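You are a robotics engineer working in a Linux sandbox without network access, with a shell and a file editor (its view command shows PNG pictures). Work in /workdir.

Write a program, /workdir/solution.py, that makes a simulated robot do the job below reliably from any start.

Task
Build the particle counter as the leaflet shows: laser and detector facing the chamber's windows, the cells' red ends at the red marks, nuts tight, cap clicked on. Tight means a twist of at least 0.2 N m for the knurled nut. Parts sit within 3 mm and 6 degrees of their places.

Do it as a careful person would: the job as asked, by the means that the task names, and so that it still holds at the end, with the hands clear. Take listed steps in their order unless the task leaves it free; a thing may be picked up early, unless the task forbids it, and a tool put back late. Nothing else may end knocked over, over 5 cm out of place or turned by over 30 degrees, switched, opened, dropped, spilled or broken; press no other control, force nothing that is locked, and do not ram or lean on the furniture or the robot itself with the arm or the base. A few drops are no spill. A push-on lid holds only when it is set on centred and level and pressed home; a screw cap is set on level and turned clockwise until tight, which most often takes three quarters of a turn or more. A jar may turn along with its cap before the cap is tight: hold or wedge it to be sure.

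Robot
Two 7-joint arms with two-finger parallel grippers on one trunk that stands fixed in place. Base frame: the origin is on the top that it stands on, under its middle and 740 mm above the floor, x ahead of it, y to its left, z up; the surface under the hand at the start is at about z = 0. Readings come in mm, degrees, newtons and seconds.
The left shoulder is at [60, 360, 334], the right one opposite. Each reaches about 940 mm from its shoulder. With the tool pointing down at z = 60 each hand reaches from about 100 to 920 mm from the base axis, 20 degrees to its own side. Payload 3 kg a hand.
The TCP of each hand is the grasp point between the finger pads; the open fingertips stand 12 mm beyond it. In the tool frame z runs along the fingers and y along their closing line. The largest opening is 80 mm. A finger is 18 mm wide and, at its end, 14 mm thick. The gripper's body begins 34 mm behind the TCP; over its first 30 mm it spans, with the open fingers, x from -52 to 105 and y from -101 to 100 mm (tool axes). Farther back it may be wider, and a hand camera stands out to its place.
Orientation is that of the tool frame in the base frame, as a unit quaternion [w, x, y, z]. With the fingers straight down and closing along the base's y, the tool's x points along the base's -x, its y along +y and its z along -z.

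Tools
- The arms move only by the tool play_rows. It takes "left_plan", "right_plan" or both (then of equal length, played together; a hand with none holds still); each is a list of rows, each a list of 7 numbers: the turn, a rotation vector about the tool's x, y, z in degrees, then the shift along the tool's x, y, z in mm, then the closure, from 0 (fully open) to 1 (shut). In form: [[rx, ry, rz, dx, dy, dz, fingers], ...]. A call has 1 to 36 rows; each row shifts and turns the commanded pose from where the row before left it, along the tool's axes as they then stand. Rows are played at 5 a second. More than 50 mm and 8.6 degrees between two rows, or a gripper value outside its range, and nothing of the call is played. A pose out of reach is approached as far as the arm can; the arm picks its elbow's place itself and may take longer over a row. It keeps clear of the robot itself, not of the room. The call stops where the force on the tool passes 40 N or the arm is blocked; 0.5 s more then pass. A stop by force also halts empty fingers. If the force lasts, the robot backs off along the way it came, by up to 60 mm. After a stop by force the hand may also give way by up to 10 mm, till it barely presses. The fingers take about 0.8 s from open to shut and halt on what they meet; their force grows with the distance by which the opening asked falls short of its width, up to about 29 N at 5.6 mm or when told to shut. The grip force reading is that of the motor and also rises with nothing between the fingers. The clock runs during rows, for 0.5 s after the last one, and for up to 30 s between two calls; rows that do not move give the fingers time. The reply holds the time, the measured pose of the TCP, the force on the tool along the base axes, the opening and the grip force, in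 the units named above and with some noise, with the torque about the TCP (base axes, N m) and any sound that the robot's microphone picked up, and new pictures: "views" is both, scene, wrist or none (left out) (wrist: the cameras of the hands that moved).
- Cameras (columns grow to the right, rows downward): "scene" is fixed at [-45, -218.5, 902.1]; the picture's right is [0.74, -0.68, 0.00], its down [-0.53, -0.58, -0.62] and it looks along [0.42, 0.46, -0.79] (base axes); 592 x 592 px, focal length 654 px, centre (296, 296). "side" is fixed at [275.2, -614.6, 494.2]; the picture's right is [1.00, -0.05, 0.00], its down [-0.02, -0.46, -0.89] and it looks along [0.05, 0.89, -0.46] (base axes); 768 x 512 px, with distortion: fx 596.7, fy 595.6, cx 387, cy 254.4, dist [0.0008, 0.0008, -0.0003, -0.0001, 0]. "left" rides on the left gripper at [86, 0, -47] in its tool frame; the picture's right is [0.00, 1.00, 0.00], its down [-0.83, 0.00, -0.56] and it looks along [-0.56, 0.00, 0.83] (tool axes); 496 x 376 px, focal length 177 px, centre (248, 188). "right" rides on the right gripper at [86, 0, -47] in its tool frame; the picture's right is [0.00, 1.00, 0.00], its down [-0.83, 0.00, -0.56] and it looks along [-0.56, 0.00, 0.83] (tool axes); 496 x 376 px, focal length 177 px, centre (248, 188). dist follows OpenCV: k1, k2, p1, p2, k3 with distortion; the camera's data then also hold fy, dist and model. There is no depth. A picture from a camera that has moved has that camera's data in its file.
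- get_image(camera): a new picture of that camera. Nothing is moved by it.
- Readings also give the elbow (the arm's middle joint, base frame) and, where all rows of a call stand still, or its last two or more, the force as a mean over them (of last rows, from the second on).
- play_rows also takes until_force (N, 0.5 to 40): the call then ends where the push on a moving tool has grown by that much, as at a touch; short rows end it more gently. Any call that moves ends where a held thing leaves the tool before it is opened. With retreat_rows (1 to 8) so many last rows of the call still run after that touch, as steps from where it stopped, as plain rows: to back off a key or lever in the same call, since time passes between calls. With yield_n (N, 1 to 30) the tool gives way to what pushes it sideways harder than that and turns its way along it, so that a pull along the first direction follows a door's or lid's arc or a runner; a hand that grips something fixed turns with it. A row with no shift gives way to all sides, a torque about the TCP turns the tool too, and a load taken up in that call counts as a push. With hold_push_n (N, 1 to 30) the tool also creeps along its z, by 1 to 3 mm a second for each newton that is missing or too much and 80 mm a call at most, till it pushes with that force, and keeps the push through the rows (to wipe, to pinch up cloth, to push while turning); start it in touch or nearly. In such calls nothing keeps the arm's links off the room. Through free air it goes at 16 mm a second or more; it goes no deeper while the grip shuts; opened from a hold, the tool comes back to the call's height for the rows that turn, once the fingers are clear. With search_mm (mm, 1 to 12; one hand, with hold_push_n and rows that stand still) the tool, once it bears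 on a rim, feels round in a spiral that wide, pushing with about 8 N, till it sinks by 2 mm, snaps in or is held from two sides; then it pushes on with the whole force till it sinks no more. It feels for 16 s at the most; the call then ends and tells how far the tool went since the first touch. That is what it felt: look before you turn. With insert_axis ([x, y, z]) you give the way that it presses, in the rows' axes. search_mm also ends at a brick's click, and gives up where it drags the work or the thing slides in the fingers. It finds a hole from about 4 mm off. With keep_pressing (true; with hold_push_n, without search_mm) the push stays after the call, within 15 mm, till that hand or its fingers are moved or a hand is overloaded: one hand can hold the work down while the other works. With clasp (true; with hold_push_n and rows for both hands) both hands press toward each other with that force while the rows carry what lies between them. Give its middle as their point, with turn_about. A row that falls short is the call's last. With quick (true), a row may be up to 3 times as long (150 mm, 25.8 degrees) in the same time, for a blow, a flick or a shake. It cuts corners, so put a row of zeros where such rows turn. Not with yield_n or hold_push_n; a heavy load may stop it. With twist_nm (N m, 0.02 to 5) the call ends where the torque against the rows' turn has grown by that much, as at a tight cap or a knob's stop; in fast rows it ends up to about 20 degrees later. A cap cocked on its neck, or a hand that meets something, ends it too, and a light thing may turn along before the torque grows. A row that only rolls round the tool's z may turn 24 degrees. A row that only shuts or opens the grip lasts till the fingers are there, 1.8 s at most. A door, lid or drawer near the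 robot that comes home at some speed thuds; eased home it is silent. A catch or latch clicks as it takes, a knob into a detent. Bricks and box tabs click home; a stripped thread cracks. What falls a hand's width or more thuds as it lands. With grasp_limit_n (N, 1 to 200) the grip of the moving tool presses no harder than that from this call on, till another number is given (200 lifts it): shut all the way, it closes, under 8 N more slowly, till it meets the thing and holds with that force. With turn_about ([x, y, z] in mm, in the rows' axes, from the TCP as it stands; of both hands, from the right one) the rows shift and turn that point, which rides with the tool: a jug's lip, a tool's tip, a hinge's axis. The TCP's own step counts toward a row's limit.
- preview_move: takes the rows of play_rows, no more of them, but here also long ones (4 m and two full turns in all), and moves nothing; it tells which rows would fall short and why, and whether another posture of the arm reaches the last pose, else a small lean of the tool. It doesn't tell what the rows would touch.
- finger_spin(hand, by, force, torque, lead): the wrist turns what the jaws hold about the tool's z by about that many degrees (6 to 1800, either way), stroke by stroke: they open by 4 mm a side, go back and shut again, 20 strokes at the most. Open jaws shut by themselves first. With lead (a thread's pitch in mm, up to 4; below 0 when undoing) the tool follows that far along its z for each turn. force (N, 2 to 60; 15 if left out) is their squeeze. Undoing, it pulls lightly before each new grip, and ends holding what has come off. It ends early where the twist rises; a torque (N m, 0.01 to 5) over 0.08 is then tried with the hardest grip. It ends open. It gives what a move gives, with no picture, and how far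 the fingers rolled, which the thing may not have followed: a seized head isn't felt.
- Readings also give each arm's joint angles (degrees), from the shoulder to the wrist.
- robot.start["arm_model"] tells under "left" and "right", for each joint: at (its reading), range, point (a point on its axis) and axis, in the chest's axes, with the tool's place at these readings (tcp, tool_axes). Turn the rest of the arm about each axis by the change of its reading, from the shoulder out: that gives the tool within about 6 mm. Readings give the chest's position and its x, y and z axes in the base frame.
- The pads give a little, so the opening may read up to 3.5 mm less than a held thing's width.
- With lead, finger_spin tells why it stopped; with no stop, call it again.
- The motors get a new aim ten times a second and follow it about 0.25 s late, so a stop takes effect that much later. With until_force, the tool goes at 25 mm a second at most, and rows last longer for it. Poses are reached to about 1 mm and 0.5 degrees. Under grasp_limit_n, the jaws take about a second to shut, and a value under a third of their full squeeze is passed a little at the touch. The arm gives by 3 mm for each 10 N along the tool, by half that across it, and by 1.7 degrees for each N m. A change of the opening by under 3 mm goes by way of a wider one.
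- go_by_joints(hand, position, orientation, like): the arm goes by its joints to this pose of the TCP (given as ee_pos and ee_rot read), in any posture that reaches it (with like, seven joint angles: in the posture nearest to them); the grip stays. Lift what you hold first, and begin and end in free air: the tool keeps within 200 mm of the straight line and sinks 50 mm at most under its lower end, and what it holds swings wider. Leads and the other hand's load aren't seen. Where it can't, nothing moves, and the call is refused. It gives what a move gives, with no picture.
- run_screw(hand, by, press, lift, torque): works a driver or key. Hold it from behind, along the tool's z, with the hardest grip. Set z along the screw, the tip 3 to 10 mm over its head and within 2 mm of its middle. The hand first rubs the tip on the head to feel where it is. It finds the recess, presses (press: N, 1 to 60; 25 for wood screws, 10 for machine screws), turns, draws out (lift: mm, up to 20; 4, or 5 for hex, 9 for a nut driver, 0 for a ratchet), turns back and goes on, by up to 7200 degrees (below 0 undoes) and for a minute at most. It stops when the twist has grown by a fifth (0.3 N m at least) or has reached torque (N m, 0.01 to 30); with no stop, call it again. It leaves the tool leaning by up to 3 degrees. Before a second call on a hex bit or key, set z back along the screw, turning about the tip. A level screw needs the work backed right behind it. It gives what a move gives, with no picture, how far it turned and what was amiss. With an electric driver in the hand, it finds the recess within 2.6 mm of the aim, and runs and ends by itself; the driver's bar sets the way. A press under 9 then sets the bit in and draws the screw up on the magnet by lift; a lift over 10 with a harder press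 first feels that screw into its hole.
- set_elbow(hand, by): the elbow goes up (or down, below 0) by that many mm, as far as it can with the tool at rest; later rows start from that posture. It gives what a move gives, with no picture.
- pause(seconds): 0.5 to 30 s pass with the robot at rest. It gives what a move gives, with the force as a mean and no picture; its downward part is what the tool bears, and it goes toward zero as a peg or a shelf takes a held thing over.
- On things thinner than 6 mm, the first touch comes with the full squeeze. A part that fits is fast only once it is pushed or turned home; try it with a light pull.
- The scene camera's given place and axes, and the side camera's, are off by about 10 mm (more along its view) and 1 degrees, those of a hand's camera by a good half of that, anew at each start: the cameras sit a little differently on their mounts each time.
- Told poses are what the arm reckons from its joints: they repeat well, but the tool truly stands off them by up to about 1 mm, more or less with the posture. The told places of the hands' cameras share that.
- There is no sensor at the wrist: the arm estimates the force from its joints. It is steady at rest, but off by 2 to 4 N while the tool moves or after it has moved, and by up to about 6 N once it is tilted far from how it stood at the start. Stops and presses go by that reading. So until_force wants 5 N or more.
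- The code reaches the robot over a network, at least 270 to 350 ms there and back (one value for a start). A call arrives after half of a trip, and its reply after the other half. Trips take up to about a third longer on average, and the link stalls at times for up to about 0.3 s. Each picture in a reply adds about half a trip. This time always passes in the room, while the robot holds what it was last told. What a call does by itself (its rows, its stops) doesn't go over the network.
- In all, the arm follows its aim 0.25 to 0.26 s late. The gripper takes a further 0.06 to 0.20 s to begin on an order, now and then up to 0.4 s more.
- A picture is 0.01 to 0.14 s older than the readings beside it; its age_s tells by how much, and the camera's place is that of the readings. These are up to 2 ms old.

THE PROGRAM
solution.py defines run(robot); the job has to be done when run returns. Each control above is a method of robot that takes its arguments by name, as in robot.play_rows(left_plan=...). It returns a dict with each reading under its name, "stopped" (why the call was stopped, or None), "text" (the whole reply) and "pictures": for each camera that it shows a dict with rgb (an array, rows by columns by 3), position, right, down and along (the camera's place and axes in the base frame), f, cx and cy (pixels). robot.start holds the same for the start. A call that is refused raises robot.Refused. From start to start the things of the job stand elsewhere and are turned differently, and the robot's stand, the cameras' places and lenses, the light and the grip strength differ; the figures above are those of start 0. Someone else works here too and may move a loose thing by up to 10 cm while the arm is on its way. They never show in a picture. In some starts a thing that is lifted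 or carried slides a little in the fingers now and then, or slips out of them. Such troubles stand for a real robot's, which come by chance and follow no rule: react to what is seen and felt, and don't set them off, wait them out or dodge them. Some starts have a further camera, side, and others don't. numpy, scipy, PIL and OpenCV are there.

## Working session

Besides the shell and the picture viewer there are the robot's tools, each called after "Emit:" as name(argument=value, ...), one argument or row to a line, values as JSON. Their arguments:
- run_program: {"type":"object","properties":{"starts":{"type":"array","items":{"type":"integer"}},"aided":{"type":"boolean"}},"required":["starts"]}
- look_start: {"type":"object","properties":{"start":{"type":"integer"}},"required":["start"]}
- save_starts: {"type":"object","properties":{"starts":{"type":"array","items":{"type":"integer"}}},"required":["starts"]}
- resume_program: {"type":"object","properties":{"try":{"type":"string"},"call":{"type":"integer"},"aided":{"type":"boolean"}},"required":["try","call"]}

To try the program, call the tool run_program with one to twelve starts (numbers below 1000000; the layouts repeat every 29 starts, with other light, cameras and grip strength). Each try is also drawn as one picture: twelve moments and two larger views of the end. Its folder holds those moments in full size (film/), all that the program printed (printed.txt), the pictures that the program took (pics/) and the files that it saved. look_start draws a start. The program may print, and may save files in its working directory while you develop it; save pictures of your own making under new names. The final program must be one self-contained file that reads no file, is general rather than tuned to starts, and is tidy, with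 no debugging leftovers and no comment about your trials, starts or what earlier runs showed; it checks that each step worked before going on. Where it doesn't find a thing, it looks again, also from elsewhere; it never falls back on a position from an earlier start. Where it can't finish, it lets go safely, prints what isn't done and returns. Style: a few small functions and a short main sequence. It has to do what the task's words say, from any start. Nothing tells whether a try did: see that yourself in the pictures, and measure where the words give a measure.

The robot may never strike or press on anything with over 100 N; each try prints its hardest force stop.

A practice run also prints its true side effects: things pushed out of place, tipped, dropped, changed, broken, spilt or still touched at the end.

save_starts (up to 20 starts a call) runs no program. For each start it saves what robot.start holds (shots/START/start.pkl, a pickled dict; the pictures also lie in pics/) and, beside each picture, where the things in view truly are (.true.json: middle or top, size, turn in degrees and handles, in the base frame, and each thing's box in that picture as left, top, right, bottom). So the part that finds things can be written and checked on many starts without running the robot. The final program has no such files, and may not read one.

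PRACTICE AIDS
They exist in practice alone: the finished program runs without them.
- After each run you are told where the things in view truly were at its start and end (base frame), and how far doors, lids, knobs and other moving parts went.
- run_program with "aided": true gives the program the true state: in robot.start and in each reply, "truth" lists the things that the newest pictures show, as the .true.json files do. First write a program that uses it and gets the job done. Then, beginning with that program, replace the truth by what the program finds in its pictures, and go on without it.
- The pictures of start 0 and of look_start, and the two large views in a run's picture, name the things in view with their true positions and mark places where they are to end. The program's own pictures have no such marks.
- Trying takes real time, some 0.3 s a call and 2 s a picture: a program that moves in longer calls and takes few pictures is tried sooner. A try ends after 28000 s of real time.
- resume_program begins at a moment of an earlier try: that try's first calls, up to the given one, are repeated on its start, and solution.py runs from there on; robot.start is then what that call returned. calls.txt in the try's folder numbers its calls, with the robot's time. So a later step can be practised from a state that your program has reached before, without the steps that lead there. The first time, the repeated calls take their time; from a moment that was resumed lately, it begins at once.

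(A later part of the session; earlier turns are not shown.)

```bash
cd /workdir; cat src/a_geo.py src/b00_colours.py src/b05_shapes.py src/b1_kit.py
```

```text
"""Builds the particle counter of the leaflet.

Every thing is described by a few convex solids. The hand cameras find a thing by its colours and
fix its pose by its edges; grips and arm postures are chosen by their clearance from all that was seen.
Lengths are in mm, angles in degrees, poses are 4 x 4 matrices in the robot's base frame.
"""
import contextlib
import functools
import itertools

import cv2
import numpy as np
from scipy import ndimage
from scipy.optimize import least_squares
from scipy.spatial import ConvexHull, cKDTree
from scipy.spatial.transform import Rotation


class Trouble(Exception):
    """A step did not work."""


# ---------------------------------------------------------------- poses

X, Y, Z = 0, 1, 2


def turn(axis, degrees):
    """Turn about a coordinate axis; an array of angles gives an array of poses."""
    angle = np.radians(np.asarray(degrees, float))
    i, j = (axis + 1) % 3, (axis + 2) % 3
    pose = np.zeros(angle.shape + (4, 4))
    pose[..., axis, axis] = pose[..., 3, 3] = 1
    pose[..., i, i] = pose[..., j, j] = np.cos(angle)
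    pose[..., j, i], pose[..., i, j] = np.sin(angle), -np.sin(angle)
    return pose


def shift(x=0.0, y=0.0, z=0.0):
    pose = np.eye(4)
    pose[:3, 3] = x, y, z
    return pose


def motion(step):
    """Pose from a shift and a rotation vector."""
    pose = shift(*step[:3])
    pose[:3, :3] = cv2.Rodrigues(np.radians(np.asarray(step[3:6], float)))[0]
    return pose


def step_of(pose):
    return np.r_[pose[:3, 3], Rotation.from_matrix(pose[:3, :3]).as_rotvec(degrees=True)]


def nudged(pose, step):
    """The pose, shifted along the outer axes and turned about its own origin."""
    return shift(*pose[:3, 3]) @ motion(step) @ shift(*-pose[:3, 3]) @ pose


def gap(a, b):
    """Distance and angle between two poses."""
    step = step_of(inv(a) @ b)
    return norm(step[:3]), norm(step[3:])


def apply(pose, points):
    return points @ pose[:3, :3].T + pose[:3, 3]


def norm(vectors):
    return np.linalg.norm(vectors, axis=-1)


def unit(vectors):
    return vectors / np.maximum(norm(vectors), 1e-9)[..., None]


inv = np.linalg.inv
DOWN = turn(Y, 180)
# ---------------------------------------------------------------- colours
# A tint is (red against blue, green against both, brightness against the table's), in logarithms.
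# Each material has a usual tint, a spread of its saturation and a spread of its brightness.

COLOURS = {
    "wood": (0.36, 0.045, 0, 0.05, 0.13), "grey": (0, 0, 0.1, 0.04, 0.16), "white": (0.07, 0.008, 0.08, 0.07, 0.17),
    "dark": (0.15, 0.015, -0.55, 0.18, 0.16), "red": (0.75, -0.33, -0.22, 0.25, 0.2),
    "orange": (0.95, 0.07, -0.15, 0.25, 0.17), "gold": (0.8, 0.2, -0.15, 0.2, 0.18),
    "yellow": (0.75, 0.3, -0.1, 0.25, 0.18), "green": (-0.1, 0.4, -0.25, 0.17, 0.2),
    "teal": (-0.55, 0.31, -0.18, 0.22, 0.17), "blue": (-0.5, -0.07, -0.25, 0.2, 0.17),
    "purple": (-0.12, -0.33, -0.25, 0.13, 0.17), "metal": (0.1, 0.008, 0.03, 0.11, 0.17), "any": (0, 0, 0, 1, 1),
}
COLOUR_NAMES = list(COLOURS)
WOOD, GREY, DARK, METAL, ANY = (COLOUR_NAMES.index(name) for name in ("wood", "grey", "dark", "metal", "any"))
TINTS, SATURATION_SPREAD, BRIGHTNESS_SPREAD = np.split(np.float32(list(COLOURS.values())), [3, 4], 1)
HUES = np.float32(unit(TINTS[:, :2] + (1e-3, 1e-4)))
SPREADS = np.c_[SATURATION_SPREAD, 0.02 + 0.09 * norm(TINTS[:, :2] - (0.2, 0)), BRIGHTNESS_SPREAD].astype(np.float32)
SPREADS[COLOUR_NAMES.index("green"), 1] = 0.13


def tint(rgb):
    return np.log(rgb + 6) @ np.float32([[0.7, -0.4, 0.15], [0, 0.8, 0.15], [-0.7, -0.4, 0.15]])


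def strangeness(tints, colours):
    """Minus the log likelihood that the materials show these tints."""
    a, b, light = np.moveaxis(tints - TINTS[colours], -1, 0)
    (cos, sin), spread = np.moveaxis(HUES[colours], -1, 0), np.moveaxis(SPREADS[colours], -1, 0)
    distance = ((a * cos + b * sin) / spread[0]) ** 2 + ((b * cos - a * sin) / spread[1]) ** 2 + (light / spread[2]) ** 2
    return 3.5 * np.log1p(distance / 4) + np.log(SPREADS.prod(1) / 1e-3)[colours]


# ---------------------------------------------------------------- shapes

FACETS = 24


def block(colour, x, y, z):
    """A box; each extent is a range, or a width about zero."""
    (x0, x1), (y0, y1) = (e if np.ndim(e) else (-e / 2, e / 2) for e in (x, y))
    return np.array([[(x0, y0, h), (x1, y0, h), (x1, y1, h), (x0, y1, h)] for h in z], float), colour


def rod(colour, width, z):
    """A round bar along z; two widths make a cone."""
    angle = np.arange(FACETS) * 2 * np.pi / FACETS
    return np.array([np.c_[np.cos(angle) * w / 2, np.sin(angle) * w / 2, np.full(FACETS, h)]
                     for w, h in zip(np.resize(width, 2), z)]), colour


def placed(pose, *solids):
    return [(apply(pose, rings), colour) for rings, colour in solids]


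def wall(colour, length, inner, z, thickness=2.5, bevel=2.2):
    """A wall along x whose inner face, at y = inner, leans back toward the top."""
    rings, _ = block(colour, length, (inner, inner + thickness), z)
    rings[1, :2, Y] += bevel
    return rings, colour


def socket(colour, x, y, z, thickness=2.5, bevel=2.2):
    """Four walls round an opening."""
    return [solid for k, (a, b) in enumerate([(x, y), (y, x)] * 2)
            for solid in placed(turn(Z, 90 * k), wall(colour, a + 2 * thickness, b / 2, z, thickness, bevel))]


class Shape:
    """Convex solids, with their planes and with points along their edges and on their skin."""

    def __init__(self, solids, spacing=1.5, symmetries=np.eye(4)[None]):
        self.symmetries = symmetries
        planes, edges, patches = [], [], []
        for number, ((low, high), _) in enumerate(solids):
            low2, high2 = np.roll(low, -1, 0), np.roll(high, -1, 0)
            sides = unit(np.cross(low2 - low, high - low))
            up = np.tile(unit(high.mean(0) - low.mean(0)), (len(low), 1))
            normals, anchors = np.vstack([sides, -up[0], up[0]]), np.vstack([low, low[0], high[0]])
            planes.append(np.resize(np.c_[normals, -(normals * anchors).sum(1)], (FACETS + 2, 4)))
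            edges += [np.stack(e, 1) for e in ((low, low2, sides, -up), (high, high2, sides, up),
                                               (low, high, sides, np.roll(sides, 1, 0)))]
            for a, b, c, normal in ((low, low2, high, sides), (high, low2, high2, sides),
                                    (low, low2, 0 * low + low.mean(0), -up), (high, high2, 0 * low + high.mean(0), up)):
                patches.append(np.c_[a, b, c, normal, np.full(len(low), number)])
        self.planes = np.array(planes)
        self.colours = np.array([COLOUR_NAMES.index(colour) for _, colour in solids])
        self.balls = np.array([[*r.mean((0, 1)), norm(r - r.mean((0, 1))).max()] for r, _ in solids])
        self.corners = np.vstack([rings.reshape(-1, 3) for rings, _ in solids])
        self.starts = np.cumsum([rings.size // 3 for rings, _ in solids])[:-1]
        self.middle = (self.corners.min(0) + self.corners.max(0)) / 2
        self.radius = norm(self.corners - self.middle).max()
        self.sample_edges(np.vstack(edges), spacing)
        self.sample_skin(np.vstack(patches), spacing)

    def sample_edges(self, edges, spacing):
        counts = (norm(edges[:, 1] - edges[:, 0]) / spacing).round().astype(int)
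        start, end, *faces = np.repeat(edges, counts, 0).transpose(1, 0, 2)
        share = np.concatenate([(np.arange(n) + 0.5) / n for n in counts if n])
        points = start + (end - start) * share[:, None]
        free = self.depth_of(points) < 0.05
        self.edge_points, self.edge_ways = points[free], unit(end - start)[free]
        self.edge_faces = np.array(faces)[:, free]

    def sample_skin(self, patches, spacing):
        a, b, c = patches[:, :3], patches[:, 3:6], patches[:, 6:9]
        area = np.cumsum(norm(np.cross(b - a, c - a)) / 2)
        k = np.searchsorted(area, np.arange(0, area[-1], 4 * spacing ** 2))
        weights = np.random.default_rng(0).dirichlet((1, 1, 1), len(k))
        points, normals = (np.stack([a[k], b[k], c[k]], 1) * weights[..., None]).sum(1), patches[k, 9:12]
        free = np.random.default_rng(0).permutation(np.flatnonzero(self.depth_of(points + 0.02 * normals) < 0))
        self.skin, self.skin_normals = points[free], normals[free]
        self.skin_colours = self.colours[patches[k, 12].astype(int)][free]

    def angle_between(self, a, b):
        """The least turn that makes one pose look like the other."""
        trace = np.trace((inv(a) @ b @ self.symmetries)[:, :3, :3], 0, 1, 2).max()
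        return np.degrees(np.arccos(np.clip((trace - 1) / 2, -1, 1)))

    def resting(self, pose, level):
        """The pose, lowered or raised till the shape touches that level."""
        return shift(z=level - apply(pose, self.corners)[:, Z].min()) @ pose

    def depth_of(self, points):
        """How deep the points lie inside."""
        return np.max([-(points @ p[:, :3].T + p[:, 3]).max(1) for p in self.planes], 0)

    def hits(self, origin, rays):
        """Ray numbers, distances, solids and normals of all meetings with the unit rays."""
        offsets = self.balls[:, :3] - origin
        ray, solid = np.nonzero((offsets ** 2).sum(1) - (rays @ offsets.T) ** 2 < self.balls[:, 3] ** 2)
        slope = np.einsum("npk,nk->np", self.planes[solid, :, :3], rays[ray])
        reach = -(self.planes @ np.r_[origin, 1])[solid] / np.where(slope == 0, 1e-12, slope)
        entries = np.where(slope < 0, reach, -1e9)
        entry = entries.max(1)
        met = (entry > 0) & (entry < np.where(slope >= 0, reach, 1e9).min(1))
        return ray[met], entry[met], solid[met], self.planes[solid, entries.argmax(1), :3][met]


class Thing:
    def __init__(self, shape, pose=None):
        self.shape, self.pose = shape, pose

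    @property
    def middle(self):
        return apply(self.pose, self.shape.middle)


def cast(things, origin, rays):
    """Distance, owner, colour and normal of what each ray meets first; owner -1 is the table."""
    with np.errstate(divide="ignore"):
        depth = np.where(rays[:, Z] < 0, -origin[Z] / rays[:, Z], 1e5)
    owner, colour, normal = np.full(len(rays), -1), np.full(len(rays), WOOD), np.tile([0, 0, 1.0], (len(rays), 1))
    for number, thing in enumerate(things):
        offset, turned = thing.middle - origin, thing.pose[:3, :3]
        near = np.flatnonzero(offset @ offset - (rays @ offset) ** 2 < thing.shape.radius ** 2)
        if len(near):
            ray, distance, solid, facing = thing.shape.hits((origin - thing.pose[:3, 3]) @ turned, rays[near] @ turned)
            order = np.argsort(-distance)
            order = order[distance[order] < depth[near[ray[order]]]]
            k = near[ray[order]]
            depth[k], owner[k] = distance[order], number
            colour[k], normal[k] = thing.shape.colours[solid[order]], facing[order] @ turned.T
    return depth, owner, colour, normal


# ---------------------------------------------------------------- the kit
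# The base plate's axes are about the robot's: x away from it, y to its left. Each part is
# described as it sits in the finished counter, with its origin under its middle.

DECK = 8
SEATS = {
    "chamber": (49, -11, DECK), "laser": (49, 118, DECK),
    "white lens": (49, 34, DECK), "red lens": (49, 56, DECK), "blue lens": (49, 78, DECK),
    "green lens": (49, -112, DECK), "purple lens": (49, -82, DECK), "yellow lens": (49, -56, DECK),
    "sleeve": (49, -11, 42.5), "jet": (49, -11, 52), "cap": (49, -11, 80),
    "cell 1": (-26, 107, DECK), "cell 2": (-62, 107, DECK),
    "spacer 1": (-44, -52, DECK), "spacer 2": (-44, -128, DECK),
    "capsule": (-44, -2, DECK), "pump": (-44, 40, DECK), "board": (-44, -90, 22),
    "nut 1": (-44, -52, 23.6), "nut 2": (-44, -128, 23.6),
}
RACK_PLACES = {colour + " lens": shift(0, 67.5 - 27 * k, 10)
               for k, colour in enumerate(["yellow", "blue", "green", "red", "purple", "white"])}
ALONG_Y = turn(X, -90)


def mark(colour, width, z):
    """A round spot or hole on a level face."""
    return rod(colour, width, (z, z + 0.1))


def cell_holder(colour, floor):
    end = [wall(colour, 24.5, 33.5, (floor, 21)), *placed(turn(Z, 90), wall(colour, (19, 36), 9.7, (floor, 21))),
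           *placed(turn(Z, -90), wall(colour, (-36, -19), 9.7, (floor, 21)))]
    return end + placed(turn(Z, 180), *end)


def base_plate():
    def at(name, *solids):
        return placed(shift(*SEATS[name][:2]), *solids)

    solids = [block("grey", 167.6, 299.5, (0, DECK))]
    for name, x, y, top in [("laser", 27, 37.3, 17.8), ("chamber", 45, 45, 17.8), ("pump", 45, 25, 16.5),
                            *[(lens, 35.2, 9.2, 20.2) for lens in RACK_PLACES]]:
        solids += at(name, *socket("dark", x, y, (DECK, top)))
    solids += at("capsule", rod("dark", 21.5, (DECK, 19.5)), mark("any", 11, 19.5))
    for k in "12":
        solids += at("cell " + k, *cell_holder("dark", DECK), block("red", 24.5, (-37.3, -36), (DECK, 22.3)))
        solids += at("spacer " + k, rod("metal", 5.8, (DECK, 35)))
    return solids + [block("any", 24, y, (0, 3)) for y in ((150, 174), (-174, -150))]


def lens(colour):
    solids = [block(colour, 34, 8, (0, 42))]
    if colour != "green":
        return solids + placed(shift(z=24) @ ALONG_Y, rod("any", 21, (-4.1, 4.1)))
    return solids + [block("any", 12, 8, (42, 42.1)),
                     *placed(shift(z=24) @ ALONG_Y, rod("gold", 18, (4, 4.1)), rod("dark", 11, (4.1, 4.2)))]


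def leaflet(colour):
    rings, _ = block(colour, (0, 185), 420, (0, 268))
    rings[1, :, X] = 137, 141, 141, 137
    return [(rings, colour)]


SLAB, PLATE, LEAFLET = Shape(base_plate()[:1], 4), Shape(base_plate(), 3), Shape(leaflet("white"), 5)
BENCH_END, BENCH_BACK = 580, 420
NEXT_KIT = Shape([block("any", (-150, -30), (-655, -532), (0, 115)), block("any", (-150, 50), (-900, -690), (0, 110)),
                  *placed(shift(160, -825), *leaflet("any"))], 8)
ARM_FOOT = Shape([block("any", (-150, 35), 184, (0, 26)), rod("any", (150, 120), (0, 140)), block("any", (-130, 0), 130, (0, 110)),
                  rod("any", 122, (140, 260)), rod("any", 200, (260, 400))], 6)
POST = Shape([rod("any", 98, (0, 60)), rod("any", 50, (60, 90)), block("any", (-60, 58), 54, (85, 110)),
              block("any", (-80, 10), 60, (110, 400))], 5)
STAND = Shape([block("white", 38, 100, (0, 22)), *placed(shift(y=25), mark("any", 11, 22)),
               *placed(shift(y=-25), mark("any", 11, 22))], 3)
TRAY = Shape([block("white", 72, 90, (2, 7)), *placed(shift(18), *cell_holder("white", 7)),
              *placed(shift(-18), *cell_holder("white", 7))], 3)
EMPTY_RACK = [block("white", 56, 170, (2, 10))] + [
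    solid for place in RACK_PLACES.values()
    for solid in placed(shift(y=place[Y, 3]), *socket("white", 35.2, 9.2, (10, 21)))]
RACK = Shape(EMPTY_RACK, 3)
FULL_RACK = Shape(EMPTY_RACK[:1] + [solid for name, place in RACK_PLACES.items()
                                    for solid in placed(place, *lens(name.split()[0]))], 3)
ROUND, HALF = turn(Z, np.arange(0, 360, 15)), turn(Z, [0, 180])
SYMMETRIES = {"sleeve": ROUND, "jet": ROUND, "cap": ROUND, "capsule": ROUND, "nut": ROUND, "chamber": HALF,
              "spacer": np.vstack([ROUND, shift(z=14) @ turn(X, 180) @ ROUND]),
              "cell": shift(z=9) @ turn(Y, np.arange(0, 360, 15)) @ shift(z=-9),
              **{name: HALF for name in RACK_PLACES if name != "green lens"}}
SHAPES = {name: Shape(solids, symmetries=SYMMETRIES.get(name, HALF[:1])) for name, solids in {
    "chamber": [block("dark", 44, 44, (0, 46)), block("red", 4.4, (11, 22), (46, 46.1)),
                block("red", 4.4, (-22, -11), (46, 46.1)),
                *placed(shift(z=24) @ ALONG_Y, rod("gold", 18, (-22.2, 22.2)), rod("dark", 11.5, (-22.3, 22.3)))],
    "laser": [block("gold", 25.6, 35.6, (0, 36)), *placed(shift(z=24) @ ALONG_Y, rod("dark", 13, (-26, -17.8)))],
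    **{name: lens(name.split()[0]) for name in RACK_PLACES},
    "sleeve": [rod("gold", 17.4, (0, 11.5)), rod("gold", 26, (11.5, 22.8)), mark("dark", 8.8, 22.8)],
    "jet": [rod("metal", 7, (0, 13.5)), rod("metal", 15.6, (13.5, 25.3)), rod("metal", 7.9, (25.3, 38)),
            rod("metal", (7.9, 5.5), (38, 40)), mark("dark", 4.2, 40)],
    "cap": [rod("orange", 13.8, (0, 14))],
    "cell": placed(shift(z=9) @ ALONG_Y, rod("red", 17.8, (-32, -21)), rod("teal", 17.8, (-21, 32)),
                   mark("metal", 14, 32)),
    "spacer": [rod("dark", 14.8, (0, 14))],
    "capsule": [rod("teal", 8, (0, 12)), rod("teal", 25, (12, 17.3)), rod("white", 24.3, (17.3, 43.7)),
                rod("white", (24.3, 5.6), (43.7, 49)), rod("teal", 5.6, (49, 55))],
    "pump": [block("blue", 43.7, 23.7, (0, 25.8)), *placed(shift(9.2), rod("metal", 20.8, (25.8, 43.8))),
             *placed(shift(-13.8, 6), rod("metal", 4, (25.8, 34))), *placed(shift(-13.8, -6), rod("metal", 4, (25.8, 34)))],
    "board": [block("green", 53.6, 101, (0, 1.5)), block("dark", (-1.7, 19.7), 33.8, (1.5, 11.8)),
              block("metal", (0.3, 17.7), 29.9, (11.8, 11.9)), block("any", (-21, -9), (4, 16), (1.5, 3)),
              block("metal", (-23, -17), (-19, -5), (1.5, 6.5)), block("any", (-12, -6), (-20, 0), (1.5, 2.5)),
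              *placed(shift(y=38), mark("wood", 6.8, 1.5)), *placed(shift(y=-38), mark("wood", 6.8, 1.5))],
    "nut": [rod("red", 16.2, (0, 6)), rod("red", 26.7, (6, 14.1)), mark("dark", 6, 14.1)],
}.items()}
```

```bash
cd /workdir; cat src/c0_view.py src/c1_find.py
```

```text
# ---------------------------------------------------------------- pictures

class View:
    """A picture of a hand camera, with its colours referred to the table's wood."""

    def __init__(self, arm, picture):
        self.arm, self.told = arm, camera_pose(picture)
        self.focal, self.centre = picture["f"], np.array([picture["cx"], picture["cy"]]) - 0.5
        self.rgb = cv2.GaussianBlur(np.float32(picture["rgb"]), (0, 0), 0.5)
        self.size = np.array(self.rgb.shape[1::-1])
        self.tool, self.opening = arm.pose, arm.opening
        self.tints = against_wood(tint(self.rgb))

    @property
    def pose(self):
        return shift(*self.arm.told_offset) @ self.told @ self.arm.correction

    def pixels(self, points, pose=None):
        pose = self.pose if pose is None else pose
        seen = (points - pose[:3, 3]) @ pose[:3, :3]
        return seen[..., :2] / np.maximum(seen[..., 2:], 1e-3) * self.focal + self.centre

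    def rays(self, pixels):
        return unit(np.c_[(pixels - self.centre) / self.focal, np.ones(len(pixels))]) @ self.pose[:3, :3].T

    def inside(self, pixels, margin=2):
        return ((pixels > margin) & (pixels < self.size - 1 - margin)).all(-1)

    def hand(self):
        return Thing(hand_shape(round(self.opening)), self.pose @ inv(self.arm.mount))

    def cast(self, things, pixels):
        return cast([*things, self.hand()], self.pose[:3, 3], self.rays(pixels))

    def expect(self, things):
        """Notes for each pixel how tall the known thing in it is, and how badly that thing explains its tint."""
        colours, self.tops = np.full(self.size[::-1], WOOD, np.uint8), np.zeros(self.size[::-1], np.float32)
        solids, pose = [], self.pose
        for thing in [*things, self.hand()]:
            points = apply(thing.pose, thing.shape.corners)
            ahead = (points - pose[:3, 3]) @ pose[:3, Z]
            table = np.c_[self.pixels(points).clip(-3000, 3000), points[:, Z], ahead]
            solids += zip(np.split(table, thing.shape.starts), thing.shape.colours)
        for table, colour in sorted(solids, key=lambda solid: solid[0][:, 2].max()):
            if table[:, 3].max() > 0:
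                hull = cv2.convexHull(np.int32(table[:, :2] * 16))
                cv2.fillConvexPoly(colours, hull, int(colour), shift=4)
                cv2.fillConvexPoly(self.tops, hull, 999 if colour == ANY and np.ptp(table[:, 2]) > 25
                                   else table[:, 2].max(), shift=4)
        self.unexplained = np.minimum(strangeness(self.tints, colours), 7)

    def evidence(self, points, colours):
        """How far the picture speaks for (1) or against (-1) these colours at the points; and which of them show."""
        pixels = self.pixels(points)
        column, row = np.moveaxis(np.int32(pixels.clip(0, self.size - 1) + 0.5), -1, 0)
        shows = self.inside(pixels) & (self.tops[row, column] < points[..., Z] + 8) & (colours != ANY)
        return np.tanh((self.unexplained[row, column] - strangeness(self.tints[row, column], colours)) / 2), shows

    def outline(self, thing, others):
        """The thing's edge points that show, their pixels, their normals and the change of tint across them."""
        shape, eye = thing.shape, apply(inv(thing.pose), self.pose[:3, 3])
        facing = (shape.edge_faces * (eye - shape.edge_points)).sum(-1) > 0
        sharp = (shape.edge_faces[0] * shape.edge_faces[1]).sum(-1) < 0.8
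        pixels = self.pixels(apply(thing.pose, shape.edge_points))
        k = np.flatnonzero(((facing[0] != facing[1]) | facing[0] & sharp) & self.inside(pixels, 4))
        way = self.pixels(apply(thing.pose, shape.edge_points[k] + 0.1 * shape.edge_ways[k])) - pixels[k]
        normals = unit(way)[:, ::-1] * (1, -1)
        sides = np.vstack([pixels[k] - 0.4 * normals, pixels[k] + 0.4 * normals])
        depth, owner, colour, face = (a.reshape(2, len(k), *a.shape[1:]) for a in self.cast([thing, *others], sides))
        distance = norm(eye - shape.edge_points[k])
        covered = ((depth < distance * 0.975) & (owner != 0)).any(0) | (depth < distance * 0.975).all(0)
        plain = (colour[0] == colour[1]) & (((face[0] * face[1]).sum(-1) > 0.8) | (colour[0] == DARK))
        shows = (owner == 0).any(0) & ~covered & ~plain & (colour != ANY).any(0)
        change = (TINTS[colour[1]] - TINTS[colour[0]]) * (colour < METAL).all(0)[:, None]
        return shape.edge_points[k][shows], pixels[k][shows], normals[shows], change[shows]

    def match(self, thing, others, reach):
        """For each edge point that shows: the point, its normal, where the picture has that edge, and how surely."""
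        points, pixels, normals, change = self.outline(thing, others)
        steps = np.arange(-reach - 2, reach + 2.1, 0.5)
        line = pixels[:, None] + steps[:, None] * normals[:, None]
        along = 0.7 * normals[:, None, ::-1] * (1, -1)
        rgb, tints = (sample(image, line + along) + sample(image, line - along) for image in (self.rgb, self.tints))
        slope = norm(rgb[:, 5:-1] - rgb[:, 1:-5]) + norm(rgb[:, 4:-2] - rgb[:, 2:-4])
        before, here, after = slope[:, :-2], slope[:, 1:-1], slope[:, 2:]
        seen = (tints[:, 7:-1] - tints[:, 1:-7]) / 2
        wanted = np.maximum(norm(change), 1e-6)[:, None]
        trust = np.where(wanted > 0.2, (seen * change[:, None]).sum(-1) / wanted / np.minimum(0.7 * wanted, 0.4),
                         np.minimum(norm(seen) / 0.25, 0.6)).clip(0, 1)
        trust *= (here >= before) & (here > after)
        best = np.arange(len(points)), (trust * np.sqrt(here) * np.exp(-(steps[4:-4] / reach) ** 2)).argmax(1)
        fine = (0.25 * (before - after) / np.minimum(before + after - 2 * here, -1e-6))[best].clip(-0.25, 0.25)
        return points, normals, pixels + (steps[4:-4][best[1]] + fine)[:, None] * normals, trust[best]


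def against_wood(tints):
    """Takes the camera's colour cast and the broad shadows out, going by the table's wood."""
    coarse, wood = tints[::4, ::4], TINTS[WOOD, :2]
    for spread in (0.1, 0.06, 0.04, 0.04):
        weights = np.exp(-(norm(coarse[..., :2] - wood) / spread) ** 2 / 2) * (coarse[..., 0] > 0.18) + 1e-9
        wood = np.average(coarse[..., :2], (0, 1), weights)
    usual = np.average(coarse[..., 2], None, weights)
    near = [cv2.GaussianBlur(np.float32(image), (0, 0), 9) for image in (weights * (coarse[..., 2] - usual), weights)]
    tints[..., 2] -= usual + cv2.resize(near[0] / (near[1] + 0.1), tints.shape[1::-1])
    tints[..., :2] -= wood - TINTS[WOOD, :2]
    return tints


def sample(image, pixels):
    """The image between its pixels, for a table of pixels."""
    if not pixels.size:
        return np.zeros(pixels.shape[:-1] + image.shape[2:])
    return cv2.remap(image, np.float32(pixels), None, cv2.INTER_LINEAR, borderMode=cv2.BORDER_REPLICATE)


@functools.lru_cache(None)
def hand_shape(opening):
    """What the hand may hide from its own camera."""
    return Shape([block("any", *zip(low, high)) for low, high in hand_boxes(opening)[:7] + [(-1,) * 3, (1,) * 3]], 20)


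def settle(misses, start, spread, rounds=4):
    """Robust least squares: the values, held near zero by their spreads, that make the weighted misses small."""
    values = np.array(start, float)
    for _ in range(rounds):
        miss, weight = misses(values)
        slopes = np.transpose([(misses(values + step)[0] - miss) / 0.01 for step in 0.01 * np.eye(len(values))])
        weight = weight / (1 + (miss / max(0.3, 1.2 * np.median(np.abs(miss[weight > 0.1])))) ** 2)
        stiffness = slopes.T * weight @ slopes + np.diag(1 / np.square(spread))
        values -= np.linalg.solve(stiffness, slopes.T * weight @ miss + values / np.square(spread))
    return values


# ---------------------------------------------------------------- finding things

def calibrate(arm, views, plate_pose):
    """Finds how the camera truly sits on the hand, from views of the base plate; gives the plate's pose."""
    values = np.zeros(12)

    def placing(values):
        return motion(values[:6]), nudged(plate_pose, values[6:])

    def misses(values):
        correction, pose = placing(values)
        return joined((view.pixels(apply(pose, points), view.pose @ inv(arm.correction) @ correction), *found)
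                      for view, (points, *found) in matches)

    for shape, reach in [(SLAB, 24), (SLAB, 16), (SLAB, 8), (SLAB, 4), (PLATE, 4), (PLATE, 2.5), (PLATE, 1.5)]:
        arm.correction, pose = placing(values)
        matches = [(view, view.match(Thing(shape, pose), [], reach)) for view in views]
        values = settle(misses, values, [6, 6, 12, 0.6, 0.6, 0.6, 30, 30, 0.3, 0.005, 0.005, 1])
    arm.correction, pose = placing(values)
    return pose


def joined(matches):
    """Misses across the edges, and their weights, from (pixels, normals, found pixels, trust) of several views."""
    pixels, normals, found, trust = map(np.concatenate, zip(*matches))
    return ((pixels - found) * normals).sum(1), trust


def find_plate(views):
    """The grey slab with wood all round it."""
    x, y = np.meshgrid(np.arange(100, 700, 4.0), np.arange(-600, 800, 4.0))
    grey = seen = 0
    for view in views:
        pixels = view.pixels(np.stack([x, y, 0 * x + DECK], -1))
        shows = view.inside(pixels) & (pixels[..., 1] < 0.75 * view.size[1])
        grey, seen = grey + shows * (norm(sample(view.tints, pixels)[..., :2]) < 0.18), seen + shows
    grey = (grey + 0.005) / (seen + 0.01)
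    inner, outer = ndimage.uniform_filter(grey, (75, 42)), ndimage.uniform_filter(grey, (87, 54))
    score = inner - (outer * 87 * 54 - inner * 75 * 42) / (87 * 54 - 75 * 42)
    k = np.argmax(score)
    return shift(x.flat[k], y.flat[k]), score.flat[k]


def fit(views, thing, others, spread, reaches=(4, 2.5, 1.5), axes=np.eye(4)):
    """Moves the thing till its edges lie on those of the pictures; spread says how freely, along and about the axes."""
    pivot = shift(*thing.middle - axes[:3, 3]) @ axes
    start, values = inv(pivot) @ thing.pose, np.zeros(6)

    def misses(values):
        pose = pivot @ motion(values) @ start
        return joined((view.pixels(apply(pose, points)), *found) for view, (points, *found) in matches)

    for reach in reaches:
        matches = [(view, view.match(thing, others, reach)) for view in views]
        if sum(found[3].sum() for _, found in matches) > 3:
            values = settle(misses, values, np.maximum(spread, 1e-3), 3)
            thing.pose = pivot @ motion(values) @ start


def support(views, thing, others):
    """How well the pictures bear the thing out, from 0 to 1: in its colours, and in its edges."""
    colour, edges = [np.zeros(3)], [np.zeros(3)]
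    for view in views:
        points = apply(thing.pose, thing.shape.skin[:300])
        depth, owner, colours, _ = view.cast([thing, *others], view.pixels(points))
        evidence, shows = view.evidence(points, colours)
        colour.append(evidence[shows & (owner == 0) & (depth > norm(points - view.pose[:3, 3]) - 1)])
        points, normals, found, trust = view.match(thing, others, 1.5)
        miss = ((view.pixels(apply(thing.pose, points)) - found) * normals).sum(1)
        edges.append(trust * np.exp(-miss ** 2))
    return np.concatenate(colour).mean(), np.concatenate(edges).mean()


def likeness(views, shape, poses):
    """A quick measure of how well the colours of the pictures suit the shape, for many poses."""
    turned = poses[:, :3, :3].transpose(0, 2, 1)
    points, normals = shape.skin[:120] @ turned + poses[:, None, :3, 3], shape.skin_normals[:120] @ turned
    total = weights = np.zeros(len(poses))
    for view in views:
        evidence, shows = view.evidence(points, shape.skin_colours[:120])
        weight = shows * (normals * unit(view.pose[:3, 3] - points)).sum(-1).clip(0, 1)
        total, weights = total + (weight * evidence).sum(1), weights + weight.sum(1)
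    return total / (weights + 10)


def rests(shape, any_side):
    """The ways in which the shape can lie on the table, with its middle over the origin."""
    poses = []
    for side in [np.eye(4), *turn(X, [90, -90, 180]), *turn(Y, [90, -90])][:6 if any_side else 1]:
        for pose in turn(Z, np.arange(0, 360, 30)) @ shape.resting(side @ shift(*-shape.middle), 0):
            if all(shape.angle_between(pose, other) > 10 for other in poses):
                poses.append(pose)
    return np.array(poses)


def spots(views, shape, heights, area, count):
    """The places in the area where the shape's main colour shows best from all sides."""
    x, y = np.meshgrid(*(np.arange(low, high, 3.0) for low, high in area))
    colour = np.bincount(shape.skin_colours).argmax()
    best = -np.inf
    for height in heights:
        total = seen = 0
        for view in views:
            evidence, shows = view.evidence(np.stack([x, y, 0 * x + height], -1), colour)
            total, seen = total + evidence * shows, seen + shows
        core, around = (ndimage.gaussian_filter(total / (seen + 1), shape.radius / k) for k in (14, 3))
        best = np.maximum(best, core - around.clip(-0.3, 1))
    peaks = np.flatnonzero((best == ndimage.maximum_filter(best, int(shape.radius / 2) + 3)) & (best > -0.2))
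    return [(x.flat[k], y.flat[k]) for k in peaks[np.argsort(-best.flat[peaks])][:count]]


def climb(views, shape, poses):
    """Lets the poses wander toward better likeness, dropping the worst; gives the rest with their scores."""
    random = np.random.default_rng(0)
    for scale in (1, 0.8, 0.6, 0.4, 0.3, 0.2, 0.15):
        steps = random.normal(size=(len(poses), max(4, 120 // len(poses)), 4)) * scale
        steps[:, 0] = 0
        middles = poses @ np.r_[shape.middle, 1]
        tries = turn(Z, steps[..., 3] * 15) @ poses[:, None]
        tries[..., :2, 3] += (middles[:, None] - tries @ np.r_[shape.middle, 1])[..., :2]
        tries[..., :2, 3] += steps[..., :2] * (2 + shape.radius / 6)
        scores = likeness(views, shape, tries.reshape(-1, 4, 4)).reshape(len(poses), -1)
        keep = np.argsort(-scores.max(1))[:max(4, len(poses) * 3 // 5)]
        poses, scores = tries[keep, scores.argmax(1)[keep]], scores.max(1)[keep]
    return list(zip(scores, poses))


def closest(views, point, count):
    """The nearest views in which the point is not hidden."""
    return sorted((view for view in views if view.evidence(np.asarray(point) + (0, 0, 15), WOOD)[1]),
                  key=lambda view: norm(view.pose[:3, 3] - point))[:count]


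def search(views, shape, others, area, any_side=True, count=4):
    """The best place for the shape in the area, with its score; the views must expect the others."""
    ways = rests(shape, any_side)
    heights = {round(height / 6) * 6 + level for height in (ways @ np.r_[shape.middle, 1])[:, Z] for level in (0, 6)}
    found = []
    for x, y in spots(views, shape, heights, area, count):
        near = closest(views, (x, y, 15), 6)
        starts = [shift(x, y, level) @ way for level in {0, level_at(others, x, y)} for way in ways]
        found += [(score + 0.05 * (pose[Z, Z] > 0.9), pose, near) for score, pose in climb(near, shape, np.array(starts))]
    found.sort(key=lambda entry: -entry[0])
    best, tried = (0, None), []
    for likeness_, pose, near in found:
        if len(tried) < 5 and likeness_ > found[0][0] - 0.25 and all(
                norm(apply(pose, shape.middle) - apply(other, shape.middle)) > 5 or shape.angle_between(pose, other) > 25
                for other in tried):
            tried.append(pose)
            thing = Thing(shape, pose)
            fit(near, thing, others, (5, 5, 0, 0, 0, 10))
            thing.support = support(near, thing, others)
            score = sum(thing.support) / 2 + 0.03 * (pose[Z, Z] > 0.9)
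            best = max(best, (score, thing), key=lambda entry: entry[0])
    return best


def level_at(things, x, y):
    """The height of the base plate or the tray, if one of them is at that place."""
    for thing in things:
        if thing.shape in (PLATE, TRAY):
            offset = np.abs(apply(inv(thing.pose), np.array([x, y, 0]))[:2])
            if (offset < thing.shape.corners[:8, :2].max(0) + 3).all():
                return thing.shape.corners[:8, Z].max()
    return 0


def find_leaflet(views, plate, others):
    """The white wedge behind the base plate."""
    for view in views:
        view.expect(others)
    starts = [plate.pose @ shift(150, y) for y in (-80, 0, 80)]
    thing = Thing(LEAFLET, climb(views, LEAFLET, np.array(starts))[0][1])
    fit(views, thing, others, (30, 30, 0, 0, 0, 5), (14, 10, 6, 4, 2))
    return thing
```

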